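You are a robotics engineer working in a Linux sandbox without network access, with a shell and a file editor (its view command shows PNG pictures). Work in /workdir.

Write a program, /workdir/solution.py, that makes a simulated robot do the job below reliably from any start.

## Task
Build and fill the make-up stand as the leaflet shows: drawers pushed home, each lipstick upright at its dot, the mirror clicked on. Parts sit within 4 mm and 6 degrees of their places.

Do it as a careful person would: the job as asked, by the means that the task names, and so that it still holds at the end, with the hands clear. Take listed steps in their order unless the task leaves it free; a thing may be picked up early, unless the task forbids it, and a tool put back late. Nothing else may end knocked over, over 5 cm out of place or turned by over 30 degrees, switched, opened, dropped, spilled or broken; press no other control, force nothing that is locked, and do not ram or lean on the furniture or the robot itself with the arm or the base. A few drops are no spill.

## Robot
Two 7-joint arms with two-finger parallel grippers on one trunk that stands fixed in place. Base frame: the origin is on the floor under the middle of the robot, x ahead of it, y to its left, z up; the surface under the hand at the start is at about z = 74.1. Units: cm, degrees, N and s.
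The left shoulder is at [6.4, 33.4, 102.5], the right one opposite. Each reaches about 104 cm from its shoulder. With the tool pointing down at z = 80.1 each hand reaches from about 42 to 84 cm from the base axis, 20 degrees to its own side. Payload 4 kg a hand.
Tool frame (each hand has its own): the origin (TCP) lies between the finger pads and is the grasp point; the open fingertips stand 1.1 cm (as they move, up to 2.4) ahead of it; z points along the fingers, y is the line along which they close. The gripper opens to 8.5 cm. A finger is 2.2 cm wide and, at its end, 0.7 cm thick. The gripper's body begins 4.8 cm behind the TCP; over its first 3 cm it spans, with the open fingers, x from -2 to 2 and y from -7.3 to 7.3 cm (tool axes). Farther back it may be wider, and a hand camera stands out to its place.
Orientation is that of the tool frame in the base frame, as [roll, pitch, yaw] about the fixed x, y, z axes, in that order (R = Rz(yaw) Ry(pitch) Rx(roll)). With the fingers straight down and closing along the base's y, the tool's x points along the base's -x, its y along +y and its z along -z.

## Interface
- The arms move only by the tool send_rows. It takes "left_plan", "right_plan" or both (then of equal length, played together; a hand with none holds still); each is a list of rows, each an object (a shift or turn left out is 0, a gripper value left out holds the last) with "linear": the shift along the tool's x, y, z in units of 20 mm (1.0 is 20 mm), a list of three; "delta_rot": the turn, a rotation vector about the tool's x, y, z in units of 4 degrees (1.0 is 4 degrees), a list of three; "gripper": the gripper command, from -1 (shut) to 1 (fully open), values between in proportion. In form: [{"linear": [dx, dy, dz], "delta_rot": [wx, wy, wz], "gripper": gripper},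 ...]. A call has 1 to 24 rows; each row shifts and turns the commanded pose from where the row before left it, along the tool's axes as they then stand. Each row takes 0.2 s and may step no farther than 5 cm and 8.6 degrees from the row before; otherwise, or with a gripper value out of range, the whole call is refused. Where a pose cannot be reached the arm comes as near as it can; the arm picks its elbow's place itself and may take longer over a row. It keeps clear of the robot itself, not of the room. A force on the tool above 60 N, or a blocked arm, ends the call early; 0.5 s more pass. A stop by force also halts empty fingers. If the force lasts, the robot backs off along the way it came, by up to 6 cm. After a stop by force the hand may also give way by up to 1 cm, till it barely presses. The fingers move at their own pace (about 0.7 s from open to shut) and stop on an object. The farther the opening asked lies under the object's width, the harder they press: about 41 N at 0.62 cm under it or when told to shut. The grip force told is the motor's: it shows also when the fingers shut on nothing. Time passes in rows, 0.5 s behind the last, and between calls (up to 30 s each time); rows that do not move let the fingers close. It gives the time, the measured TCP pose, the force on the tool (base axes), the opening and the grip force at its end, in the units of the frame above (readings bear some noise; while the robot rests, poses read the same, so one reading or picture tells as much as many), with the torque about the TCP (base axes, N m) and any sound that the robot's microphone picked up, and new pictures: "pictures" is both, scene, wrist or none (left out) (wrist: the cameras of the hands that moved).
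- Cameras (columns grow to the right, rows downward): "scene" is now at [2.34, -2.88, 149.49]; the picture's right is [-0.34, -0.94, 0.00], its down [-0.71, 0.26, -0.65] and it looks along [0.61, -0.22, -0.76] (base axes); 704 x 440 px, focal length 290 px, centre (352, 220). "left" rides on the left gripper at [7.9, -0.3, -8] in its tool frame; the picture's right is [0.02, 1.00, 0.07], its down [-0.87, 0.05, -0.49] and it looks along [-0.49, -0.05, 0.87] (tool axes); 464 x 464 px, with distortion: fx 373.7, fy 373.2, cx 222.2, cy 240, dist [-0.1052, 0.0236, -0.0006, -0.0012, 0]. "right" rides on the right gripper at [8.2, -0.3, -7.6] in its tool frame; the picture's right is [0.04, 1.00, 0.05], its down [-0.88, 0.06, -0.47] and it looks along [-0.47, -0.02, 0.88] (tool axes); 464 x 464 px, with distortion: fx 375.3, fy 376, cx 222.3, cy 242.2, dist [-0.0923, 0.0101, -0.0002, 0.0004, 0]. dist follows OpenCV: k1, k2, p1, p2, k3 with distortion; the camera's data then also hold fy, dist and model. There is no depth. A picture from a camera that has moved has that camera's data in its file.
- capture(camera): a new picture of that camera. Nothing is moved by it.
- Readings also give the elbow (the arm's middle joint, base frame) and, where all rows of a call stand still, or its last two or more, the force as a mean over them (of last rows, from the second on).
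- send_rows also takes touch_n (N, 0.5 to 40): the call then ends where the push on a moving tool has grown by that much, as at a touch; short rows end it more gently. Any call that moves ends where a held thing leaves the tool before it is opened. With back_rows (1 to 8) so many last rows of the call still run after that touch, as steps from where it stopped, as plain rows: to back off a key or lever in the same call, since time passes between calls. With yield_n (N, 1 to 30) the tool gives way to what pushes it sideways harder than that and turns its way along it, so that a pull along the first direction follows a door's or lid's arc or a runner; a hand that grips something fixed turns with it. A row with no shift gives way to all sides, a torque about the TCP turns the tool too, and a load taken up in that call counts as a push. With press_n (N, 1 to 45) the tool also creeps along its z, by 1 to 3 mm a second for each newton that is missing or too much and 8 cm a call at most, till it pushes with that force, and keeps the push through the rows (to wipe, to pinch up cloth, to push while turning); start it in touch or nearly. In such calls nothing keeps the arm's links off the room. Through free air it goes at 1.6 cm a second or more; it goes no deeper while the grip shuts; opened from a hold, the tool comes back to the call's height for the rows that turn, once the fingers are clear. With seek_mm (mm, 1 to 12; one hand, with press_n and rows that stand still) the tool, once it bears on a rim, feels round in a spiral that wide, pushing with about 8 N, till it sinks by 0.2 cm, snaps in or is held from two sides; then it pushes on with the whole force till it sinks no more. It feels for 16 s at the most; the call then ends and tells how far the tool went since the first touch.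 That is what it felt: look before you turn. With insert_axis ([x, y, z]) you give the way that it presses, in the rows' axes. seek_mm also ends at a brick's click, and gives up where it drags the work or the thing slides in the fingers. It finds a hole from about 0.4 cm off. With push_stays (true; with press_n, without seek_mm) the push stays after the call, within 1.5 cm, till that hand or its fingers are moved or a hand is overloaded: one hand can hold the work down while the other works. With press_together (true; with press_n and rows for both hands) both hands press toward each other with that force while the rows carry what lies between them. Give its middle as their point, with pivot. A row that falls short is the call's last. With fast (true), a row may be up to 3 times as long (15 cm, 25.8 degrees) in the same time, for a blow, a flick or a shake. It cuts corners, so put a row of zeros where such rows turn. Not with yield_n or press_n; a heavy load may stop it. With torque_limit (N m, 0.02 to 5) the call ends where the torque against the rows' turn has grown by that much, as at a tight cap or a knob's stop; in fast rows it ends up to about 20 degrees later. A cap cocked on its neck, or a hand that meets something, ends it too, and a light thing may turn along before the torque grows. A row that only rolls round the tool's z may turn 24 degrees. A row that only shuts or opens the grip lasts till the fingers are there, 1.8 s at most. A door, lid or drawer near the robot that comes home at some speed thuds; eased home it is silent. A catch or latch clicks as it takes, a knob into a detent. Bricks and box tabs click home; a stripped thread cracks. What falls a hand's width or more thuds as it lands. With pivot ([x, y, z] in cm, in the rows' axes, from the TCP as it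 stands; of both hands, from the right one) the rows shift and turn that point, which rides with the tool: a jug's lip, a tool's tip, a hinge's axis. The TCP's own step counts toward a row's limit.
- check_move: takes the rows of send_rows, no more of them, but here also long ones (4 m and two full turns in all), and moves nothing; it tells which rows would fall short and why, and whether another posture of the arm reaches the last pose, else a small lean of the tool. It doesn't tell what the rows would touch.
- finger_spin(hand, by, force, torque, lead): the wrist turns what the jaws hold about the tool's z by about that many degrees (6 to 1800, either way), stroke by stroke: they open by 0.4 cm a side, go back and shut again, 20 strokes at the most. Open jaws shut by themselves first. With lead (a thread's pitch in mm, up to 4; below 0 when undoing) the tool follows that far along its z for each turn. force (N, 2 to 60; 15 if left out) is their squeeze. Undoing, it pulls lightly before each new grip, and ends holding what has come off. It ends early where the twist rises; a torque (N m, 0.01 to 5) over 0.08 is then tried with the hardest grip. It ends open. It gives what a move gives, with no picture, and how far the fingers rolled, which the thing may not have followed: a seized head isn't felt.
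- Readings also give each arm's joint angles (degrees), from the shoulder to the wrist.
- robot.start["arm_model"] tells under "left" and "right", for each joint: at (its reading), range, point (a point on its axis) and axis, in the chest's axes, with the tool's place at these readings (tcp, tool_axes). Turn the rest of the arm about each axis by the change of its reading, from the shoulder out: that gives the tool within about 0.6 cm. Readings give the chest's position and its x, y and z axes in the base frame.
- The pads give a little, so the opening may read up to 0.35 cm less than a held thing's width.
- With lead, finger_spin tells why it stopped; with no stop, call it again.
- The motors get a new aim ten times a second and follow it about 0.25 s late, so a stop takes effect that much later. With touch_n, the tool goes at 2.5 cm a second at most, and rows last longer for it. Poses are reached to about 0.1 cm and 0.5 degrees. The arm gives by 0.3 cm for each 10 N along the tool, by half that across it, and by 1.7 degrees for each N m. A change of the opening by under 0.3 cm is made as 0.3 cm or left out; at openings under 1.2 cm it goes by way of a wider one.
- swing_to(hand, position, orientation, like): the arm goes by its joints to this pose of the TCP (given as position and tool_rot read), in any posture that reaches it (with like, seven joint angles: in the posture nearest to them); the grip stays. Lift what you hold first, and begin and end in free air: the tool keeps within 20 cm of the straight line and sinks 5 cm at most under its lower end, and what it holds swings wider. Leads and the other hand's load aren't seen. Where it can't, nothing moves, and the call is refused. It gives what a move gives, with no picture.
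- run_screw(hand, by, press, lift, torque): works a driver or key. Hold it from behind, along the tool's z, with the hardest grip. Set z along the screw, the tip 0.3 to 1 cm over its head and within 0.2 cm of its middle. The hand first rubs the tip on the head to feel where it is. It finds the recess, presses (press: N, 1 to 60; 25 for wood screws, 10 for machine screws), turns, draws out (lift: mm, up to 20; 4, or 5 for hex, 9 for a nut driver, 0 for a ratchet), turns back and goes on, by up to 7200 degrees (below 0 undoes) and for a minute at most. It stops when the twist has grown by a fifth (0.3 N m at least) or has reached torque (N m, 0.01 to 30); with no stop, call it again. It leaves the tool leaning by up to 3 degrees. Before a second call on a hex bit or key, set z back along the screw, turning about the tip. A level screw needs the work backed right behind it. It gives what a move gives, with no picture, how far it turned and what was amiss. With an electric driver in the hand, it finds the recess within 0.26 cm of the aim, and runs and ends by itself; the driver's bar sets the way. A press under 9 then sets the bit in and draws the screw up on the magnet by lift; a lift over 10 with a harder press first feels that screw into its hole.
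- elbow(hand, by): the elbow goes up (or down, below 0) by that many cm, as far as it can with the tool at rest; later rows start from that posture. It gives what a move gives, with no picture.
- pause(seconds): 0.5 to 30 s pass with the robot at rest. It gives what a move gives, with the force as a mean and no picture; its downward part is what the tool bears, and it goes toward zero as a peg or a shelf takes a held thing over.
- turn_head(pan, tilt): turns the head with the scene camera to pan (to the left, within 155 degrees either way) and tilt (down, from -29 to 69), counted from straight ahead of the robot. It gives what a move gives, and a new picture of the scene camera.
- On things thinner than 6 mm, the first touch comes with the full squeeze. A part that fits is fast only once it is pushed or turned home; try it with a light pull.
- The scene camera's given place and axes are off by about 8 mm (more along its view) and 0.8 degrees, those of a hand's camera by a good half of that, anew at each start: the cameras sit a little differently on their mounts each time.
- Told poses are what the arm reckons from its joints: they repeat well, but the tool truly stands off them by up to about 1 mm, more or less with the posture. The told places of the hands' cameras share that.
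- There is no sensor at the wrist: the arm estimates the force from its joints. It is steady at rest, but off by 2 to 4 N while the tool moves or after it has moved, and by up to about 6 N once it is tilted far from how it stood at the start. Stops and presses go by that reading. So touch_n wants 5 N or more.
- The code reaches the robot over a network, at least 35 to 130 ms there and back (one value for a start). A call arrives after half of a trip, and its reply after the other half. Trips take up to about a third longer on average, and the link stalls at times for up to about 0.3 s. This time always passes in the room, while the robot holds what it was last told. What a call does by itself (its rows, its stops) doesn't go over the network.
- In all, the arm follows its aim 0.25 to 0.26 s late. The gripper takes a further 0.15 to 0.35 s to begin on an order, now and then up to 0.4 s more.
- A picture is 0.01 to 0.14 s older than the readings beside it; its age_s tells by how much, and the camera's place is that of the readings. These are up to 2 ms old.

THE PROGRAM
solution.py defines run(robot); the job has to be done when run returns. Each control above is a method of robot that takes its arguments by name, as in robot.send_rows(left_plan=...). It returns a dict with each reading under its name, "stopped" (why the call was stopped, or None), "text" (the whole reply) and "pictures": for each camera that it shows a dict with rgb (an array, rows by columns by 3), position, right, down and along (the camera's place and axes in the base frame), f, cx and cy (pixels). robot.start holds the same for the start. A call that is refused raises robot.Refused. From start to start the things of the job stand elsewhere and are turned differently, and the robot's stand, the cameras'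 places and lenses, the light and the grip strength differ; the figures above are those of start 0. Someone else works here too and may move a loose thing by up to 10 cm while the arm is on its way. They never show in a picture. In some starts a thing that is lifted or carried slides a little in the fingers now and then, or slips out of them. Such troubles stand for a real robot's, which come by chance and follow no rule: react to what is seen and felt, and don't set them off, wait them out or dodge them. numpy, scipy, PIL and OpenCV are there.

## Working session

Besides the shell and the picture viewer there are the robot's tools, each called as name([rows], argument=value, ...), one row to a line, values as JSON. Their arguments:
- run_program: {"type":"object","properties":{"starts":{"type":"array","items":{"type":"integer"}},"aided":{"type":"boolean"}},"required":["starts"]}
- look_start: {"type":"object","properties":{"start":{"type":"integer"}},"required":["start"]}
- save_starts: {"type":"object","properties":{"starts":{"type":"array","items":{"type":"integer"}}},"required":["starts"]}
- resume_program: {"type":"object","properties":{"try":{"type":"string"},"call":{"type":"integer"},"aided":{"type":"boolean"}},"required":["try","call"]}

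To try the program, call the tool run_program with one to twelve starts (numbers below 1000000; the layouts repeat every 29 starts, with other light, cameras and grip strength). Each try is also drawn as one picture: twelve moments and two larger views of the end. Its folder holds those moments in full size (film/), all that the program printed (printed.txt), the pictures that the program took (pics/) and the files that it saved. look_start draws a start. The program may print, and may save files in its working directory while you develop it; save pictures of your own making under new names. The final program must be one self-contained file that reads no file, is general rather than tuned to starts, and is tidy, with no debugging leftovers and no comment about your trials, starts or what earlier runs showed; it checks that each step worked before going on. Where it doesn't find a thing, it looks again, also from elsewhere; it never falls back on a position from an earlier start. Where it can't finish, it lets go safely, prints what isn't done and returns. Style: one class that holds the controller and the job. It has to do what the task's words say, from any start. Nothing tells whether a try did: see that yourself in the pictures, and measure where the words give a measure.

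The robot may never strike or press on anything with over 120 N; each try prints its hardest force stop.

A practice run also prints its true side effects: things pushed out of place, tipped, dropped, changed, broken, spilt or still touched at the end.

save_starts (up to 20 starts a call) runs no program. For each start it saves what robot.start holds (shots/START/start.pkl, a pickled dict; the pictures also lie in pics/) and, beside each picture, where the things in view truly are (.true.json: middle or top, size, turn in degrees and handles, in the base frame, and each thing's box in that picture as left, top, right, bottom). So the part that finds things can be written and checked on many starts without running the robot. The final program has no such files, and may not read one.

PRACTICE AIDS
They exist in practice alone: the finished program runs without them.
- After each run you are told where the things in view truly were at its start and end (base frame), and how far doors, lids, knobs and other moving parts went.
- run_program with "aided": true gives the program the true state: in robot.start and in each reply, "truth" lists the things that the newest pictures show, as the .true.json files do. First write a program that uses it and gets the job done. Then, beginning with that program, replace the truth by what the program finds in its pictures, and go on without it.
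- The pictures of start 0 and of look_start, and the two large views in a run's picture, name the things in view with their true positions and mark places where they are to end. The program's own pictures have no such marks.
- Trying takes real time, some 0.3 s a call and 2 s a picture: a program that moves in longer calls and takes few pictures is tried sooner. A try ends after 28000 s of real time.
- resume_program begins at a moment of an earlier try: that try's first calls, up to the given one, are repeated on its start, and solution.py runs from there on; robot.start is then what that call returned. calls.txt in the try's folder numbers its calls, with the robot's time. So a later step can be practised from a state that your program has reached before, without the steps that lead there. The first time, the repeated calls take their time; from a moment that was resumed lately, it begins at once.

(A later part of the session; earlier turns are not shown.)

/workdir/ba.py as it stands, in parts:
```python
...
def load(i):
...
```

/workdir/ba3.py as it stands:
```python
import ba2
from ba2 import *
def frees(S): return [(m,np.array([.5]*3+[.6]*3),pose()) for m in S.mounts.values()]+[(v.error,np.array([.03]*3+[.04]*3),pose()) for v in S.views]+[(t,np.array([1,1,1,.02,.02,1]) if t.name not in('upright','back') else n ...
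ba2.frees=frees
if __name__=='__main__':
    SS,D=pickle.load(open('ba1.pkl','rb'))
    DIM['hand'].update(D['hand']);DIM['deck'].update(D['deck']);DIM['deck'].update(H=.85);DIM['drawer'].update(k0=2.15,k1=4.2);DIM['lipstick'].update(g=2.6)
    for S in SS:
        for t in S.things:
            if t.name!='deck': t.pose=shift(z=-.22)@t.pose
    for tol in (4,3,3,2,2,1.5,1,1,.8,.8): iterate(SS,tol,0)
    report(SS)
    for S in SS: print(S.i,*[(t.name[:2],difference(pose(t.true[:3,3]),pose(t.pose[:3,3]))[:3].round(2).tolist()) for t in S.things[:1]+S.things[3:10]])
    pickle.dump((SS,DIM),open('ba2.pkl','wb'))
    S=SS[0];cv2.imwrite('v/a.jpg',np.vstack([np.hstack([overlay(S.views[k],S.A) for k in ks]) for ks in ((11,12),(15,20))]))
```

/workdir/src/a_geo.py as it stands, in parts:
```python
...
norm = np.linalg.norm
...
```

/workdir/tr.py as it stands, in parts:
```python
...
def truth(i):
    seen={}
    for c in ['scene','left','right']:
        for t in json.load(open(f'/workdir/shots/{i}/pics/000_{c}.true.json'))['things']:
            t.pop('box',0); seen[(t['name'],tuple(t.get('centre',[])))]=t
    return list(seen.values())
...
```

```bash
cd /workdir && cat dims.py vt.py tr.py mont.py col.py; cat ba2.py
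```

```text
exec(open('/workdir/src/a_geo.py').read()+open('/workdir/src/b_shape.py').read()+open('/workdir/src/d_edge.py').read())
DIM=dict(
 base=dict(L=13.2,W=7.5,H=1.4,sx=11.75,sy=0.05,sw=.44,sl=2.52,gy=6.45,gw=.33,gl=12.03),
 deck=dict(L=13.2,y0=-6.5,y1=7.5,H=.8,sx=11.75,sw=.44,sl=2.52,hx=10.65,hy0=-2.1,hy1=2.05,hz=2.8,p=3.55,oy=.35,r=.99,dy=-1.4,dr=.5,c1=5.1,c2=9.4,cy=5.3,cr=1.,cz=3.7,q=1.15,qi=.72,qz=3.7,qy=5.3),
 drawer=dict(x=5.35,y=6.,H=5.5,wx=4.95,wy=5.6,kx=.75,ky=-8.,k0=1.7,k1=3.8),
 hand=dict(x=1.1,xf=-1.1,yi=0.,yr=.1,yo=.72,t=0.,tc=-.14,root=-3.75,yt=0.,tilt=0.),
 upright=dict(t=.41,L=6.,z0=.7,z1=6.65,z2=7.33,tl=2.5,c=.15,ch=.2),
 back=dict(L=12.,t=.3,H=6.55),
 lipstick=dict(r=.96,rg=.96,g=2.2,H=7.1,rt=.9,rb=.9,zb=.1),
)
def m_base(d,**k):
    it=box(d.L,d.W,(0,d.H),'wood')+rim(0,d.gy,d.H,d.gl,d.gw)
    for x in (-d.sx,0,d.sx): it+=rim(x,d.sy,d.H,d.sw,d.sl)
    return it
def m_deck(d,**k):
    it=box(d.L,(d.y0,d.y1),(0,d.H),'wood')+box(d.hx,(d.hy0,d.hy1),(d.H,d.hz),'white')
    for x in (-d.sx,d.sx): it+=rim(x,0,d.H,d.sw,d.sl)
    for i in range(6): it+=ring(np.array([(i-2.5)*d.p,d.oy,d.hz]),d.r)+ring(np.array([(i-2.5)*d.p,d.dy,d.hz]),d.dr)
    for x in (-d.c2,-d.c1,d.c1,d.c2): it+=rod(x,d.cy,(d.H,d.cz),d.cr,'brass')+ring(np.array([x,d.cy,d.cz]),d.cr)
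    it+=box(d.q,(d.qy-d.q,d.qy+d.q),(d.H,d.qz),'brass')+rim(0,d.qy,d.qz,d.qi,d.qi)
    return it
def only(it,k): return [i for i in it if i[0]==k]
def m_drawer(d,**k):
    it=only(box(d.x,d.y,(0,d.H),'pink'),'edge')+rim(0,0,d.H,d.wx,d.wy)+box(d.kx,(d.ky,-d.y),(d.k0,d.k1),'brass')
    return it+box(d.x,d.y,(0,d.H),'pink',False)
def tipz(g): return 1.1+np.sqrt(5.749**2-(g-.57)**2)-4.4
def m_hand(d,opening=8.5):
    g=opening/2;t=tipz(g);it=[]
    for s in (-1,1):
        it+=box(1.0,(s*(g+.1),s*(g+.6)),(t-3.6,t-.3),'black',False)+box(1.3,(s*(g+.1),s*(g+3)),(t-5.8,t-4.2),'black',False)
        for x,y in ((d.x,d.yr),(d.x,d.yo),(d.xf,d.yi)): it+=line((x,s*(g+y-d.tilt),t-3.4),(x,s*(g+y+d.tilt),t-.5),step=.2)
        it+=line((-.7,s*(g+d.yt),t+d.t),(.7,s*(g+d.yt),t+d.t),step=.15)
        it+=line((1.06,s*(g+.15),t+d.tc),(1.06,s*(g+.6),t+d.tc),step=.05)
        it+=line((1.1,s*(g+.2),t+d.root),(1.1,s*(g+.6),t+d.root),step=.05)
    return it
def m_upright(d,**k):
    it=[e for e in box(d.t,d.L,(d.z0,d.z1),'wood') if e[0]=='solid' or abs(e[1][1])>2.55]
    it+=box(d.t,d.tl,(0,d.z2-d.ch),'wood',False)+box(d.t-d.c,d.tl-d.c,(0,d.z2),'wood',False)
    it+=rim(0,0,d.z2,d.t-d.c,d.tl-d.c)+rim(0,0,d.z2-d.ch,d.t,d.tl)
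    for s in (-1,1):
        it+=line((-d.t,s*d.tl,d.z1),(d.t,s*d.tl,d.z1))
    return it
def m_back(d,**k): return box(d.L,d.t,(0,d.H),'white')
def m_lipstick(d,**k): return rod(0,0,(.2,d.g),d.rg,'brass')+rod(0,0,(d.g,d.H-.1),d.r,'red')+ring(Z*d.g,max(d.r,d.rg))+ring(Z*d.H,d.rt)+ring(Z*d.zb,d.rb)
def build(n,scale=1,dd=None,**k):
    return shape(globals()['m_'+n](Record(**(dd or DIM[n])),**k),scale,False)
def overlay(view,all_seen,k=2):
    im=cv2.resize(view.rgb[:,:,::-1],None,fx=k,fy=k,interpolation=cv2.INTER_CUBIC)
    for s in all_seen:
        if s.view is view:
            match(s,1.)
            for p,o,w in zip(s.pixels,s.offsets,s.strength):
                cv2.circle(im,tuple(np.rint(((p+.5)*k-.5)*8).astype(int).tolist()),8,(0,255,0) if abs(o)<1 and w>.4 else (0,0,255),-1,cv2.LINE_AA,3)
    return im
import numpy as np, cv2, json, pickle
from scipy.spatial.transform import Rotation as Rot
np.set_printoptions(precision=3,suppress=True,linewidth=200)
def load(f):
    c=json.load(open(f[:-4]+'.json')); c['rgb']=cv2.imread(f)[:,:,::-1].copy(); return c
def proj(c,P):
    R=np.array([c['right'],c['down'],c['along']]); q=(P-np.array(c['position']))@R.T
    x=q[...,0]/q[...,2];y=q[...,1]/q[...,2]
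    k1,k2,p1,p2,k3=c.get('dist',[0]*5); r=x*x+y*y; g=1+k1*r+k2*r*r
    return np.stack([c['f']*(x*g+2*p1*x*y+p2*(r+2*x*x))+c['cx']-.5, c.get('fy',c['f'])*(y*g+p1*(r+2*y*y)+2*p2*x*y)+c['cy']-.5],-1)
def ortho(c,o,u,v,ur,vr,ppc=40,grid=1,gamma=1):
    a=np.arange(ur[0],ur[1],1/ppc);b=np.arange(vr[0],vr[1],1/ppc)
    P=np.array(o)+a[None,:,None]*np.array(u)+b[:,None,None]*np.array(v)
    m=proj(c,P).astype(np.float32)
    im=cv2.remap(c['rgb'][:,:,::-1].copy(),m[...,0],m[...,1],cv2.INTER_CUBIC)
    im=(255*(im/255.)**gamma).astype(np.uint8)
    if grid:
        for x in np.arange(np.ceil(ur[0]),ur[1],grid):
            for y in np.arange(np.ceil(vr[0]),vr[1],grid):
                cv2.circle(im,(int(round((x-ur[0])*ppc)),int(round((y-vr[0])*ppc))),2 if x%5==0 and y%5==0 else 1,(0,0,255) if x==0 or y==0 else (0,255,0),-1)
    return im
def survey(i,run='008'):
    D=pickle.load(open(f'/workdir/runs/{run}_start{i}/survey.pkl','rb'))
    for s in D:
        for c in s['pictures'].values(): c['rgb']=cv2.imdecode(c['rgb'],1)
    return D
import json, pickle, numpy as np
def truth(i):
    seen={}
    for c in ['scene','left','right']:
        for t in json.load(open(f'/workdir/shots/{i}/pics/000_{c}.true.json'))['things']:
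            t.pop('box',0); seen[(t['name'],tuple(t.get('centre',[])))]=t
    return list(seen.values())
if __name__=='__main__':
  names=set()
  for i in range(29):
    T=truth(i); s=f'{i:2d} '
    for t in T:
        names.add(t['name'])
        k={'make-up stand base':'B','white back panel':'W','pink drawer':'D','top deck':'T','black powder brush':'br'}.get(t['name'])
        if k=='B': s+=f"L{t['size'][0]} z{t['foot_top_z'][0]} "
        if k: s+=f"{k}({t['centre'][0]:.0f},{t['centre'][1]:.0f},{t['yaw']:.0f}) "
    print(s)
  print(names)
import sys, cv2, numpy as np
# usage: mont.py out cols scale rot files...
out, cols, sc, rot = sys.argv[1], int(sys.argv[2]), float(sys.argv[3]), int(sys.argv[4])
ims=[]
for f in sys.argv[5:]:
    im=cv2.imread(f)
    if rot and 'scene' not in f: im=im[::-1,::-1].copy()
    im=cv2.resize(im,None,fx=sc,fy=sc,interpolation=cv2.INTER_CUBIC if sc>1 else cv2.INTER_AREA)
    cv2.putText(im,f.split('/')[-1][:-4],(5,18),0,.6,(0,255,255),2)
    ims.append(im)
H=max(i.shape[0] for i in ims);W=max(i.shape[1] for i in ims)
ims=[cv2.copyMakeBorder(i,0,H-i.shape[0],0,W-i.shape[1],0) for i in ims]
while len(ims)%cols: ims.append(np.zeros_like(ims[0]))
cv2.imwrite(out,np.vstack([np.hstack(ims[i:i+cols]) for i in range(0,len(ims),cols)]))
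from ba4 import *
SS,D=pickle.load(open('ba2.pkl','rb'))
for n in D: DIM[n].update(D[n])
SS.append(pickle.load(open('s1.pkl','rb'))[0])
def table_colour(v,z):
    P=np.stack(np.meshgrid(np.arange(48,95,1.),np.arange(-55,52,1.),[z]),-1).reshape(-1,3)
    u=project(v,camera_of(v),P);u=u[visible(v,P,[])]
    c=np.log(sample(v.smooth,u)+4);ch=c-c.mean(1,keepdims=True)
    m=np.median(ch,0)
    for r in (.1,.06,.04): k=norm(ch-m,axis=1)<max(r,np.percentile(norm(ch-m,axis=1),15));m=ch[k].mean(0)
    return m+np.percentile(c[k].mean(1),60)
out={}
for S in SS:
    ths=[thing(t.full if t.name=='lipstick' else t.name,shape(globals()['m_'+t.name](Record(**DIM[t.name])),S.scale),t.pose) for t in S.things]
    for t in truth(S.i):
        if 'brush' in t['name']:
            b='black' in t['name']
            ths.append(thing(t['name'][:5],shape(rod(0,0,(3,7.8),.6,'handle')+rod(0,0,(7.9,9.7),.6,'brass')+rod(0,0,(11,13) if b else (10,11.5),1 if b else .45,'head')+box(1.1,1.1,(2.5,2.6),'block'),S.scale),shift(*t['centre'][:2],S.z)))
    for h in SIDES:
        acc={};tc=[]
        for v in [v for v in S.views if v.name==h][:8]:
            t0=table_colour(v,S.z);tc.append(t0);C=camera_of(v)
            for t in ths:
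                P=apply(t.pose,t.shape.skin);N=t.shape.normals@t.pose[:3,:3].T
                k=visible(v,P,ths)&((N*unit(C[:3,3]-P)).sum(1)>.4)
                if k.sum()==0: continue
                c=np.log(sample(v.smooth,project(v,C,P[k]))+4)-t0
                for col in set(t.shape.colours[k]): acc.setdefault((t.name if col!='brass' or 'lip' not in t.name else 'lip',str(col)),[]).append(c[t.shape.colours[k]==col])
        print(S.i,h,np.exp(np.mean(tc,0)).round(),np.std(tc,0).round(2),end='; ')
        for k,c in acc.items():
            c=np.vstack(c);f=np.c_[c[:,0]-c[:,1],c[:,1]-c[:,2],c.max(1)];out.setdefault(k,[]).append(np.percentile(f,[16,50,84],0))
print()
for k,a in sorted(out.items()):
    a=np.array(a);print(k,'med',a[:,1].mean(0).round(2),'min',a[:,1].min(0).round(2),'max',a[:,1].max(0).round(2),'within',((a[:,2]-a[:,0])/2).mean(0).round(2))
cv2.imwrite('v/a.jpg',np.vstack([np.hstack([cv2.resize(S.views[k].rgb[:,:,::-1],(320,320),interpolation=cv2.INTER_AREA) for S in SS[:6]]) for k in (6,9,13)]))
from ba import *
import json,os
if os.path.exists('dim.json'):
    for n,d in json.load(open('dim.json')).items():
        if n in DIM: DIM[n].update({k:v for k,v in d.items() if k in DIM[n]})
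def rebuild(S):
    for t in S.things: t.shape=build(t.name,S.scale)
    for v in S.views: v.hands[0].shape=build('hand',opening=v.hands[0].opening)
def iterate(SS,tol,focal=True,names=None):
    keys=[(n,k) for n in DIM for k in DIM[n] if names is None or n in names]; der={}
    def deriv(n,**kw):
        key=(n,str(kw))
        if key not in der:
            b0=build(n,**kw);out=[]
            for j,(m,k) in enumerate(keys):
                if m!=n: continue
                for e in (1e-5,-1e-5):
                    b=build(n,dd={**DIM[n],k:DIM[n][k]+e},**kw)
                    if len(b.points)==len(b0.points): break
                out.append((j,(b.points-b0.points)/e,(abs(b.radii)-abs(b0.radii))/e))
            der[key]=out
        return der[key]
    K=len(keys);H=np.zeros((K,K));g=np.zeros(K);keep=[];E=5
    for S in SS:
        rebuild(S)
        def extra(s):
            J=np.zeros((len(s.points),E+K));t=s.subject;F=placed(t,s.view);a=s.gain@F[:3,:3];hand=t.name=='hand'
            if not hand: J[:,0]=(a*s.points).sum(1)*.01
            r=s.pixels-s.view.centre
            if focal:
                J[:,1+(s.view.name=='right')]=(r*s.across).sum(1)*.01
                J[:,3+(s.view.name=='right')]=(r*s.across).sum(1)*((r/s.view.focal)**2).sum(1)*.01*(focal>1)
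            rad=(unit(s.points-t.shape.points[s.index])*a).sum(1)
            for j,dp,dr in deriv(t.name,**({'opening':t.opening} if hand else {})):
                J[:,E+j]=((a*dp[s.index]).sum(1)+rad*dr[s.index])*.05*(1 if hand else S.scale)
            return J
        S.A=sightings(S.views,S.things,S.things)+fingers(S);fr=frees(S)
        M,v=normal_equations(S.A,fr,tol,extra,E+K)
        n=len(v)-K;X_=np.linalg.solve(M[:n,:n],np.c_[v[:n],M[:n,n:]])
        H+=M[n:,n:]-M[n:,:n]@X_[:,1:];g+=v[n:]-M[n:,:n]@X_[:,0];keep.append((S,fr,X_))
    d=np.linalg.solve(H,g)
    for (n,k),x in zip(keys,d): DIM[n][k]+=.05*x
    for S,fr,X_ in keep:
        st=X_[:,0]-X_[:,1:]@d
        for i,(r,_,_) in enumerate(fr): r.pose=nudged(r.pose,st[6*i:])
        S.scale*=1+.01*st[-E]; S.df=getattr(S,'df',np.zeros(4))+st[-4:]
        for v in S.views: v.focal=v.focal*(1+.01*st[-4+(v.name=='right')]); v.lens=np.array(v.lens,float)+[.01*st[-2+(v.name=='right')],0,0,0,0]
def report(SS):
    for S in SS:
        print(S.i,round(S.scale*26.4,2),S.df,*[difference(pose(),S.mounts[h].pose).round(2) for h in SIDES])
        print('    err',np.std([difference(pose(),v.error.pose) for v in S.views],0).round(2),{n:round(support([s for s in S.A if s.subject.name==n])[0],2).item() for n in DIM})
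    for n in DIM: print(n,{k:round(float(v),3) for k,v in DIM[n].items()})
if __name__=='__main__':
    SS=pickle.load(open('ba0.pkl','rb'))
    for tol in (4,4,3,3,3,2,2,2,1.5,1.5,1,1,.8,.8,.8,.8): iterate(SS,tol,2)
    report(SS)
    pickle.dump((SS,DIM),open('ba1.pkl','wb'))
```

```bash
cd /workdir && rm -f ba0.pkl ba1.pkl; cat ba.py ba4.py; ls runs/*/pics | head -80; df -h . ; python -c "
import json;print(json.dumps(json.load(open('shots/0/pics/000_scene.true.json')))[:3500])"
```

```text
from dims import *
import vt,pickle,sys,time
from tr import truth
def tool(s,h): return pose(s[h+'_position'],Rotation.from_euler('xyz',s[h+'_tool_rot'],degrees=True).as_matrix())
def load(i):
    D=vt.survey(i); S=Record(i=i,views=[],things=[],mounts={h:Record(pose=pose()) for h in SIDES})
    told={}
    for h in SIDES:
        ms=[inverse(tool(s,h))@told_camera(s['pictures'][h]) for s in D if h in s['pictures']]
        d=np.array([difference(ms[0],m) for m in ms]); told[h]=nudged(ms[0],d.mean(0))
    S.told=told
    for s in D:
        for h in SIDES:
            if h in s['pictures']:
                c=s['pictures'][h]; hand=thing('hand',build('hand',opening=s[h+'_opening']),pose(),h); hand.opening=s[h+'_opening']
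                S.views.append(make_view(h,c,S.mounts[h],{h:told_camera(c)@inverse(told[h])},[hand]))
    T=truth(i); S.scale=np.mean([t['size'][0]/26.4 for t in T if t['name'] in('top deck','make-up stand base')]); S.z=T[0]['foot_top_z'][0]
    for t in T:
        n={'make-up stand base':'base','top deck':'deck','pink drawer':'drawer','upright panel':'upright','white back panel':'back'}.get(t['name'],'lipstick' if 'lipstick' in t['name'] else None)
        if n:
            th=thing(n,build(n,S.scale),shift(*t['centre'][:2],t['foot_top_z'][0])@turn(Z,t['yaw'])@shift(0,{'deck':-.5,'drawer':1}.get(n,0)*S.scale)); th.true=th.pose; th.full=t['name']
            S.things.append(th)
    return S
def fingers(S): return [s for v in S.views for s in sightings([v],v.hands)]
def frees(S): return [(m,np.array([.5]*3+[.6]*3),pose()) for m in S.mounts.values()]+[(v.error,np.array([.04]*3+[.06]*3),pose()) for v in S.views]+[(t,np.array([.06,.06,.04,.03,.03,.5]) if t.name not in('upright','back') else np.array([.06,.06,.04,.5,.5,.5]),t.true) for t in S.things]
if __name__=='__main__':
    SS=[]
    for i in (0,3,4,7,17,22):
        S=load(i); t0=time.time()
        for h in SIDES:
            F=[s for s in fingers(S) if s.view.name==h][:3]
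            search(F,S.mounts[h],[.4,.4,.5,.1,.1,.4],lambda s:-leverage(s,camera_of(s.view,s.subject)))
            F=[s for s in fingers(S) if s.view.name==h]
            _,C=adjust(F,[(S.mounts[h],np.array([.5]*3+[.5]*3),pose())])
            print(i,h,difference(pose(),S.mounts[h].pose),np.sqrt(np.diag(C)),np.round(support(F),2))
        A=sightings(S.views,S.things,S.things)
        adjust(A+fingers(S),frees(S),(4,3,2,1.5,1,.8,.8))
        for h in SIDES: print('  ',h,difference(pose(),S.mounts[h].pose),np.round(support([s for s in fingers(S) if s.view.name==h]),2))
        print('  ',{n:round(support([s for s in A if s.subject.name==n])[0],2).item() for n in DIM if n!='hand'},time.time()-t0)
        SS.append(S)
    pickle.dump(SS,open('ba0.pkl','wb'))
import ba3,glob
from ba3 import *
def ortho(v,F,ur,vr,ppc=40,grid=1,gamma=.8):
    a=np.arange(ur[0],ur[1],1/ppc);b=np.arange(vr[1],vr[0],-1/ppc)
    P=apply(F,np.stack(np.broadcast_arrays(a[None],b[:,None],0),-1))
    im=sample(v.rgb,project(v,camera_of(v),P))[:,:,::-1]
    im=np.ascontiguousarray((255*(im/255.)**gamma).astype(np.uint8))
    if grid:
      for x in np.arange(np.ceil(ur[0]),ur[1],grid):
        for y in np.arange(np.ceil(vr[0]),vr[1],grid):
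            cv2.circle(im,(int(round((x-ur[0])*ppc)),int(round((vr[1]-y)*ppc))),2 if x%5==0 and y%5==0 else 1,(0,0,255) if x==0 or y==0 else (0,255,0),-1)
    return im
def facing(v,p):
    d=np.array(p)-camera_of(v)[:3,3]; return pose(p)@turn(Z,heading(d)-90)@turn(X,90)
def ray(v,u):
    K=np.array([[v.focal[0],0,v.centre[0]],[0,v.focal[1],v.centre[1]],[0,0,1]])
    x=cv2.undistortPoints(np.array([[u]],float),K,np.array(v.lens,float))[0,0];C=camera_of(v);return C[:3,3],unit(C[:3,:3]@np.r_[x,1])
def tri(obs):
    A=0;b=0
    for v,u in obs:
        o,d=ray(v,u);M=np.eye(3)-np.outer(d,d);A=A+M;b=b+M@o
    return np.linalg.solve(A,b)
if __name__=='__main__':
    SS,D=pickle.load(open('ba2.pkl','rb'))
    for n in D: DIM[n].update(D[n])
    s0=pickle.load(open('shots/1/start.pkl','rb'));DD=[];names=[]
    for f in sorted(glob.glob('runs/005_start1/pics/*t.png')):
        h='left' if 'left' in f else 'right';c=vt.load(f);T=told_camera(c)@inverse(inverse(tool(s0,h))@told_camera(s0['pictures'][h]))
        DD.append({h+'_position':T[:3,3],h+'_tool_rot':Rotation.from_matrix(T[:3,:3]).as_euler('xyz',degrees=True),h+'_opening':8.53,'pictures':{h:c}});names.append(f.split('/')[-1][:3])
    vt.survey=lambda i:DD
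    S=load(1);S.things[0].pose=S.things[0].true=shift(z=.22)@S.things[0].pose
    for h in SIDES:
        F=[s for s in fingers(S) if s.view.name==h]
        search(F[:3],S.mounts[h],[.4,.4,.5,.1,.1,.4],lambda s:-leverage(s,camera_of(s.view,s.subject)))
        adjust(F,[(S.mounts[h],np.array([.5]*6),pose())])
    A=sightings(S.views,S.things,S.things);adjust(A+fingers(S),frees(S),(4,3,3,2,2,1.5,1,.8,.8));print(support(A))
    V=dict(zip(names,S.views));pickle.dump((S,V),open('s1.pkl','wb'))
    def px(x,y): return np.array([463-((x%644)/644*464-.5),463-((y%644)/644*464-.5)])
    post=tri([(V['009'],px(1707,977)),(V['011'],px(404,1575)),(V['008'],px(1054,1014))]);print(post,S.z,S.scale)
    col=tri([(V['025'],px(1011,1122)),(V['027'],px(1653,1100)),(V['031'],px(831,1556))]);print(col)
    ims=[ortho(V['011'],facing(V['011'],[*post[:2],S.z]),(-2,2),(-1,14.5),42)]
    for p in ([48.7,-26.3],[49.9,-30.5]): ims.append(ortho(V['009'],facing(V['009'],[*p,S.z]),(-2,2),(-1,14.5),42))
    ims.append(ortho(V['031'],facing(V['031'],[*col[:2],S.z]),(-3,3),(-1,14.5),42))
    for k in ('025','027','031'): ims.append(ortho(V[k],pose([*col[:2],S.z])@turn(Z,-108)@turn(X,90),(-4.5,4.5),(-1,14.5),42))
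    cv2.imwrite('v/a.jpg',np.hstack(ims))
runs/002_start1/pics:
000_left.json
000_left.png
000_right.json
000_right.png
000_scene.json
000_scene.png

runs/004_start1/pics:
000_left.json
000_left.png
000_right.json
000_right.png
000_scene.json
000_scene.png
003_scene.json
003_scene.png
004_left.json
004_left.png
005_left.json
005_left.png
007_left.json
007_left.png
008_left.json
008_left.png
009_left.json
009_left.png
010_left.json
010_left.png
011_left.json
011_left.png

runs/005_start1/pics:
000_left.json
000_left.png
000_right.json
000_right.png
000_scene.json
000_scene.png
001_right.json
001_right.png
002_right.json
002_right.png
004_right.json
004_right.png
005_right.json
005_right.png
006_right.json
006_right.png
008_right.json
008_right.png
009_right.json
009_right.png
011_right.json
011_right.png
013_right.json
013_right.png
015_right.json
015_right.png
017_left.json
017_left.png
019_left.json
019_left.png
021_left.json
021_left.png
023_left.json
023_left.png
025_left.json
025_left.png
027_left.json
027_left.png
028_left.json
028_left.png
031_left.json
031_left.png
032_left.json
032_left.png
035_left.json
035_left.png
036_left.json
Filesystem      Size  Used Avail Use% Mounted on
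/dev/vda        252G  2.2G   79G   3% /
{"time_s": 0.0, "things": [{"name": "make-up stand base", "centre": [65.2, -16.5, 74.8], "size": [25.4, 14.4, 1.3], "yaw": 160.0, "tilt": 0, "foot_top_z": [74.1, 75.4], "box": [299, 193, 348, 253]}, {"name": "upright panel", "centre": [72.3, 28.7, 78.0], "size": [0.8, 11.5, 7.1], "yaw": 129.0, "tilt": 0, "foot_top_z": [74.5, 81.5], "box": [161, 221, 195, 248]}, {"name": "upright panel", "centre": [75.9, 25.0, 78.0], "size": [0.8, 11.5, 7.1], "yaw": 129.0, "tilt": 0, "foot_top_z": [74.5, 81.5], "box": [175, 210, 207, 237]}, {"name": "upright panel", "centre": [78.3, 22.0, 78.0], "size": [0.8, 11.5, 7.1], "yaw": 129.0, "tilt": 0, "foot_top_z": [74.5, 81.5], "box": [185, 202, 216, 228]}, {"name": "white back panel", "centre": [71.1, 31.0, 77.6], "size": [23.1, 0.6, 6.3], "yaw": -141.0, "tilt": 0, "foot_top_z": [74.5, 80.8], "box": [142, 218, 200, 263]}, {"name": "pink drawer", "centre": [50.4, 5.2, 76.7], "size": [10.3, 13.4, 5.3], "yaw": -121.0, "tilt": 0, "foot_top_z": [74.1, 79.4], "box": [240, 246, 290, 296]}, {"name": "pink drawer", "centre": [72.1, 2.3, 76.7], "size": [10.3, 13.4, 5.3], "yaw": -85.0, "tilt": 0, "foot_top_z": [74.1, 79.4], "box": [244, 200, 264, 233]}, {"name": "top deck", "centre": [69.4, -49.9, 75.9], "size": [25.4, 13.4, 3.6], "yaw": -76.0, "tilt": 0, "foot_top_z": [74.1, 77.6], "box": [370, 168, 445, 217]}, {"name": "ruby lipstick", "centre": [36.5, -54.4, 77.5], "size": [1.8, 1.8, 6.9], "yaw": 29.0, "tilt": 0, "foot_top_z": [74.1, 81.0], "box": [466, 243, 480, 261]}, {"name": "rose lipstick", "centre": [53.4, -45.1, 77.5], "size": [1.8, 1.8, 6.9], "yaw": 79.0, "tilt": 0, "foot_top_z": [74.1, 81.0], "box": [414, 211, 423, 228]}, {"name": "coral lipstick", "centre": [61.9, -28.7, 77.5], "size": [1.8, 1.8, 6.9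], "yaw": 40.0, "tilt": 0, "foot_top_z": [74.1, 81.0], "box": [360, 205, 366, 222]}, {"name": "plum lipstick", "centre": [49.6, -62.4, 77.5], "size": [1.8, 1.8, 6.9], "yaw": -172.0, "tilt": 0, "foot_top_z": [74.1, 81.0], "box": [464, 206, 476, 223]}, {"name": "cocoa lipstick", "centre": [45.1, -27.3, 77.5], "size": [1.8, 1.8, 6.9], "yaw": -4.0, "tilt": 0, "foot_top_z": [74.1, 81.0], "box": [375, 246, 383, 263]}, {"name": "onyx lipstick", "centre": [41.9, -23.6, 77.5], "size": [1.8, 1.8, 6.9], "yaw": -83.0, "tilt": 0, "foot_top_z": [74.1, 81.0], "box": [368, 258, 375, 275]}, {"name": "black powder brush", "centre": [44.7, -36.0, 80.9], "size": [2.6, 2.6, 12.9], "yaw": 147.0, "tilt": 0, "foot_top_z": [74.5, 87.3], "box": [403, 225, 415, 251]}, {"name": "teal shadow brush", "centre": [44.5, -40.3, 80.1], "size": [1.2, 1.2, 11.3], "yaw": 172.0, "tilt": 0, "foot_top_z": [74.5, 85.8], "box": [416, 227, 425, 247]}]}
```

View /workdir/start0/pics/000_scene.png

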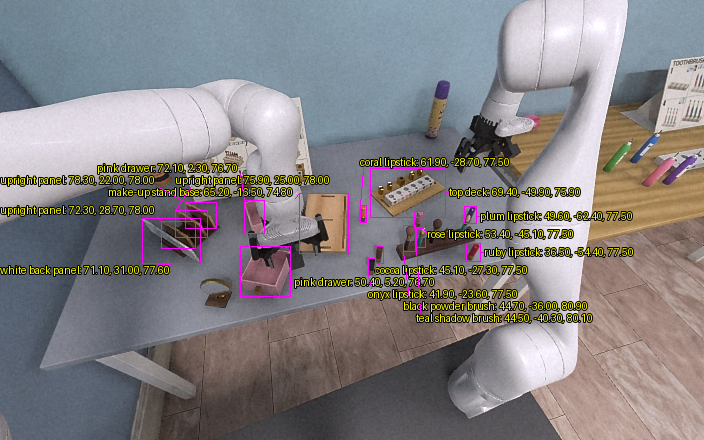

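```bash
cd /workdir && ls runs/008_start0/pics/*.png | xargs -n1 basename | tr '\n' ' '; ls runs/004_start1/pics/*.png runs/006_start1/pics/*.png| xargs -n1 basename | tr '\n' ' '; F=$(ls runs/008_start0/pics/*t.png | sed -n '5,26p' | awk 'NR<=6 || NR%2==1' | head -12); python mont.py v/a.jpg 4 0.9 0 $F; python mont.py v/b.jpg 3 1.2 0 runs/004_start1/pics/00[789]_left.png
```

```text
000_left.png 000_right.png 000_scene.png 001_left.png 001_right.png 004_left.png 004_right.png 005_left.png 005_right.png 006_left.png 006_right.png 009_scene.png 013_left.png 017_left.png 021_left.png 025_left.png 030_left.png 034_left.png 038_left.png 045_right.png 049_right.png 052_right.png 058_right.png 063_right.png 068_right.png 072_right.png 075_right.png 079_right.png 000_left.png 000_right.png 000_scene.png 003_scene.png 004_left.png 005_left.png 007_left.png 008_left.png 009_left.png 010_left.png 011_left.png 000_left.png 000_right.png 000_scene.png 025_right.png 028_right.png 032_right.png 035_right.png 039_right.png 042_right.png 046_right.png 049_right.png 053_right.png 
```

View /workdir/v/a.jpg

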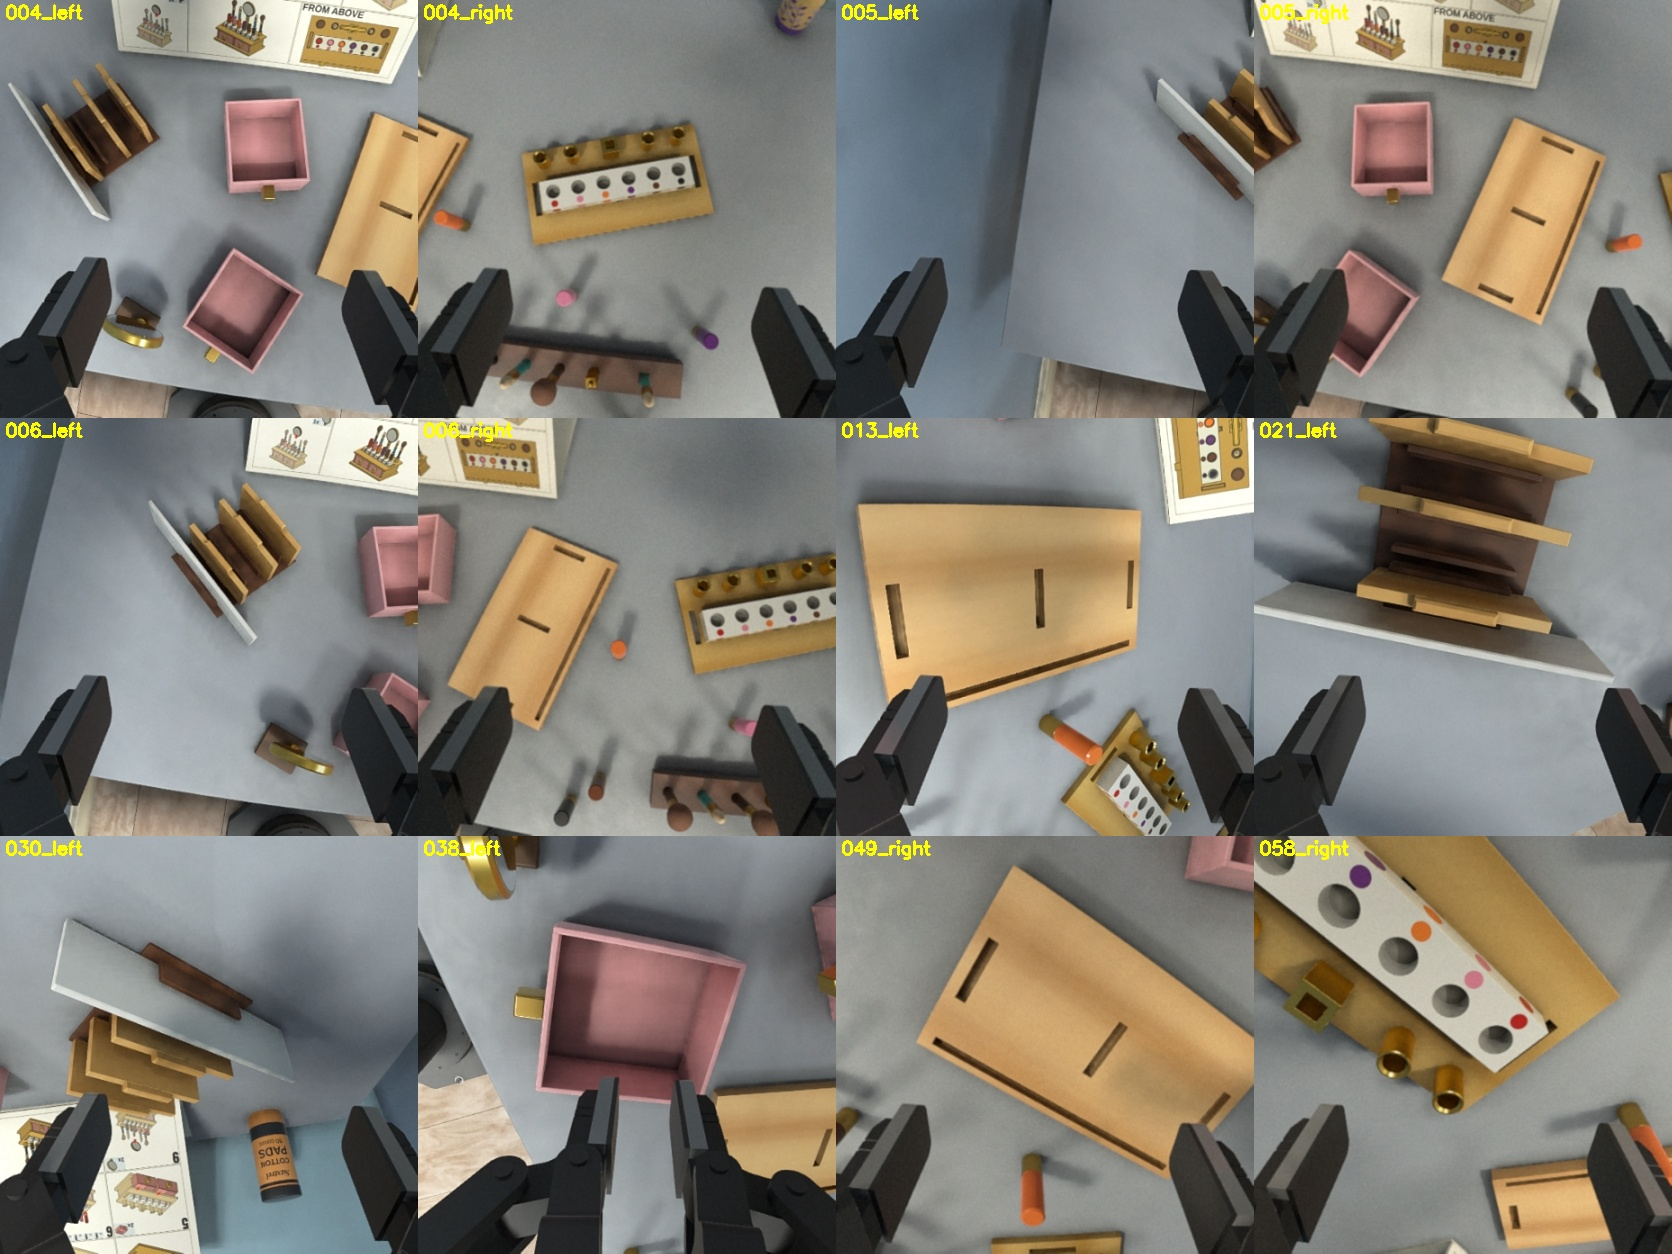

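View /workdir/v/b.jpg

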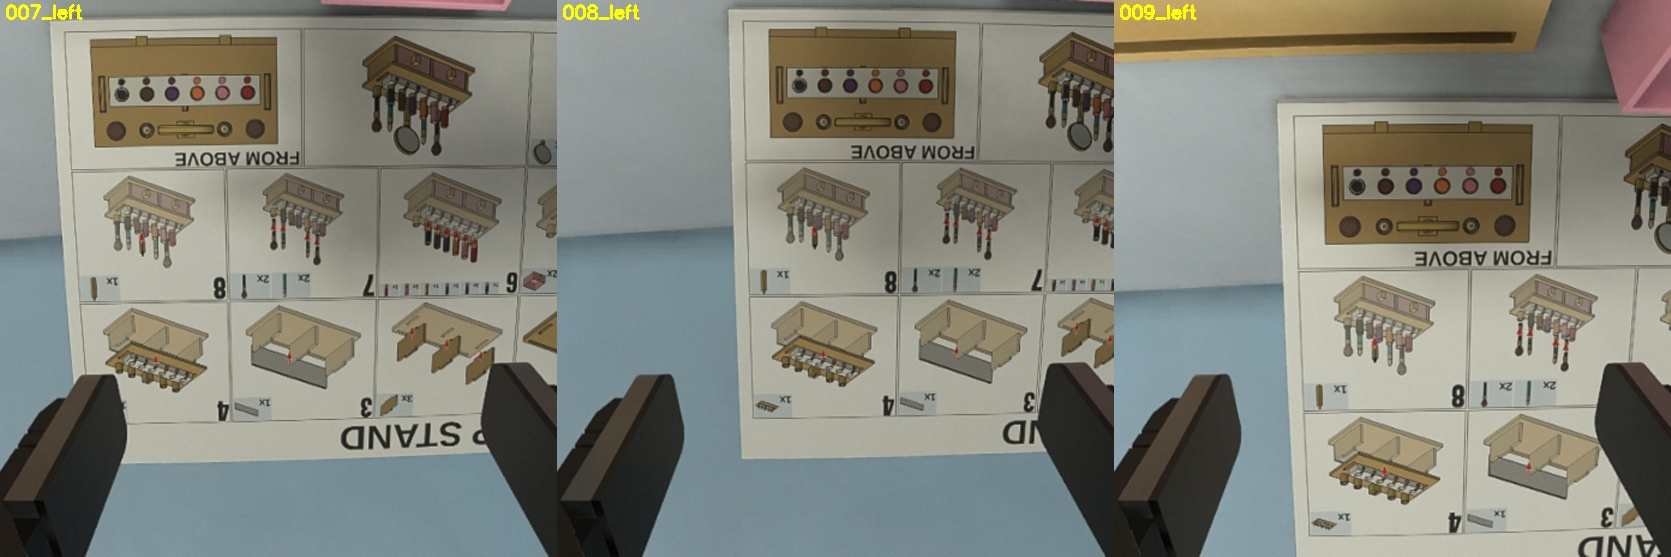

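```bash
cd /workdir && cat > /tmp/l.py <<'E'
import sys; sys.path.insert(0,'/workdir')
from tr import *
for i in range(29):
    T=truth(i); s=f'{i:2d} '
    for t in T:
        k={'make-up stand base':'B','white back panel':'W','pink drawer':'D','top deck':'T'}.get(t['name'])
        if k:
            c=np.array(t['centre'][:2]); dl=np.linalg.norm(c-[6,33]); dr=np.linalg.norm(c-[6,-33])
            s+=f"{k}({c[0]:.0f},{c[1]:.0f},{t['yaw']:.0f}"+{'B':f'|{dl:.0f},{dr:.0f}','T':f'|{dr:.0f}'}.get(k,f'|{dl:.0f}')+") "
    print(s)
E
python /tmp/l.py
```

```text
 0 B(65,-16,160|77,61) W(71,31,-141|65) D(50,5,-121|52) D(72,2,-85|73) T(69,-50,-76|66) 
 1 B(70,-6,-92|75,69) W(64,37,-175|59) D(52,1,-50|56) D(71,16,-94|67) T(84,-39,-69|78) 
 2 B(65,19,-78|61,79) W(58,65,-135|61) D(45,29,-168|39) D(67,42,101|61) T(85,-9,-178|83) 
 3 B(72,-0,-87|74,74) W(76,50,168|72) D(53,8,-66|54) D(72,26,-13|66) T(74,-37,76|69) 
 4 B(73,-6,172|78,72) W(62,44,-169|57) D(48,10,-168|48) D(62,17,167|58) T(76,-40,-55|70) 
 5 B(64,8,-163|64,71) W(62,51,-26|59) D(50,24,-41|45) D(70,33,-52|64) T(94,-7,-88|92) 
 6 B(70,15,104|67,80) W(55,66,-172|59) D(49,30,-77|43) D(66,38,-56|61) T(88,-17,153|84) 
 7 B(70,16,101|67,81) W(47,58,-157|48) D(50,22,18|46) D(64,36,-74|58) T(77,-13,121|74) 
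 8 B(70,9,169|68,76) W(67,54,39|64) D(58,31,-91|52) D(76,29,99|70) T(80,-25,70|74) 
 9 B(85,-12,20|91,82) W(71,39,-20|65) D(60,10,4|59) D(81,17,50|77) T(93,-40,2|87) 
10 B(57,-22,-174|75,52) W(71,24,169|65) D(50,-0,-47|56) D(69,-4,-85|73) T(77,-54,96|74) 
11 B(70,14,115|67,79) W(58,59,156|58) D(48,21,176|44) D(69,36,-58|63) T(83,-26,61|77) 
12 B(75,-17,-41|85,71) W(73,29,180|67) D(62,5,68|63) D(82,0,-102|83) T(86,-44,-179|81) 
13 B(70,-14,-31|80,67) W(79,32,-4|73) D(70,7,179|69) D(87,8,171|85) T(70,-54,2|68) 
14 B(56,2,-20|59,61) W(71,44,-11|66) D(47,24,-97|42) D(71,17,-164|67) T(85,-16,123|81) 
15 B(65,-20,-21|79,60) W(82,17,120|77) D(56,-1,-115|61) D(83,-3,-134|85) T(72,-59,-85|71) 
16 B(61,-10,24|70,60) W(58,35,163|52) D(46,12,-92|45) D(66,12,-102|64) T(80,-43,-168|74) 
17 B(64,-4,-26|69,65) W(77,42,169|72) D(66,19,-108|61) D(81,16,-92|77) T(74,-38,-87|68) 
18 B(72,5,117|71,76) W(65,47,-13|61) D(56,24,-103|50) D(75,28,-97|69) T(88,-18,-136|84) 
19 B(64,-20,-103|78,60) W(75,27,142|69) D(57,8,-19|57) D(75,2,-106|76) T(88,-40,-159|82) 
20 B(57,2,-152|60,62) W(52,48,29|49) D(46,19,-123|43) D(63,22,95|58) T(82,-13,17|79) 
21 B(69,9,15|67,75) W(61,51,-177|58) D(50,27,4|45) D(70,25,-78|65) T(95,-8,98|93) 
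22 B(58,-10,-30|67,57) W(67,36,171|61) D(59,8,-88|58) D(74,7,170|73) T(72,-38,159|66) 
23 B(71,-4,88|74,71) W(75,41,174|69) D(58,17,-106|54) D(79,18,-102|74) T(83,-34,-82|77) 
24 B(54,15,-175|52,68) W(58,61,-147|59) D(46,31,-102|40) D(63,33,-72|57) T(79,-14,90|75) 
25 B(61,19,139|57,75) W(62,67,-153|66) D(46,40,-70|41) D(62,42,-83|56) T(93,-7,119|90) 
26 B(64,17,-62|60,76) W(55,65,43|58) D(46,39,22|40) D(62,44,-80|57) T(92,5,171|94) 
27 B(71,4,58|71,74) W(67,49,175|63) D(55,25,-82|49) D(72,26,-92|66) T(86,-23,-70|80) 
28 B(49,13,-154|48,63) W(56,59,-153|56) D(44,26,111|38) D(69,30,-102|63) T(84,-3,-113|84) 
```

save_starts(starts=[29,30,58])

```text
shots/29: start.pkl, pics/000_scene.true.json, pics/000_right.true.json, pics/000_left.true.json
shots/30: start.pkl, pics/000_scene.true.json, pics/000_right.true.json, pics/000_left.true.json
shots/58: start.pkl, pics/000_scene.true.json, pics/000_right.true.json, pics/000_left.true.json
```

```bash
cd /workdir && cat > /tmp/l.py <<'E'
import sys; sys.path.insert(0,'/workdir')
from tr import *
for i in (0,29,58,1,30):
    T=truth(i); s=f'{i:2d} '
    for t in T:
        c=t['centre']
        s+=f"{t['name'][:4]}({c[0]:.0f},{c[1]:.0f},{t['yaw']:.0f}) "
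    print(s)
E
python /tmp/l.py
```

```text
 0 make(65,-16,160) upri(72,29,129) upri(76,25,129) upri(78,22,129) whit(71,31,-141) pink(50,5,-121) pink(72,2,-85) top (69,-50,-76) ruby(36,-54,29) rose(53,-45,79) cora(62,-29,40) plum(50,-62,-172) coco(45,-27,-4) onyx(42,-24,-83) blac(45,-36,147) teal(44,-40,172) 
29 make(65,-17,159) upri(72,29,129) upri(76,25,129) upri(78,22,129) whit(71,31,-141) pink(50,5,-121) pink(72,2,-85) top (69,-50,-76) ruby(36,-54,29) rose(53,-45,79) cora(62,-29,40) plum(50,-62,-172) coco(45,-27,-4) onyx(42,-24,-83) blac(45,-36,147) teal(44,-40,172) 
58 make(65,-16,160) upri(72,29,129) upri(76,25,129) upri(78,22,129) whit(71,31,-141) pink(50,5,-121) pink(72,2,-85) top (69,-50,-76) ruby(36,-54,29) rose(53,-45,79) cora(62,-29,40) plum(50,-62,-172) coco(45,-27,-4) onyx(42,-24,-83) blac(45,-36,147) teal(44,-40,172) 
 1 make(70,-6,-92) upri(65,33,95) upri(65,29,95) upri(66,25,95) whit(64,37,-175) pink(52,1,-50) pink(71,16,-94) top (84,-39,-69) ruby(54,-25,-98) rose(62,-23,103) cora(68,-47,-131) plum(60,-46,-131) coco(54,-14,-64) onyx(60,-32,-111) blac(49,-26,-79) teal(50,-30,128) 
30 make(70,-6,-92) upri(65,33,95) upri(65,29,95) upri(66,25,95) whit(64,37,-175) pink(52,1,-50) pink(71,16,-94) top (84,-39,-69) ruby(54,-25,-98) rose(62,-23,103) cora(68,-47,-131) plum(60,-46,-131) coco(54,-14,-64) onyx(60,-32,-111) blac(49,-26,-79) teal(50,-30,128) 
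```

```bash
cd /workdir && python - <<'E'
import cv2,numpy as np
ims=[]
for i in (0,29,58,1,30,5,9,13,15,21,25,26):
    im=cv2.imread(f'shots/{i}/pics/000_scene.png')[50:350,90:610].copy(); cv2.putText(im,str(i),(5,20),0,.7,(0,255,255),2); ims.append(im)
cv2.imwrite('v/a.jpg',np.vstack([np.hstack(ims[i:i+3]) for i in range(0,12,3)]))
E
```

```text
(no output)
```

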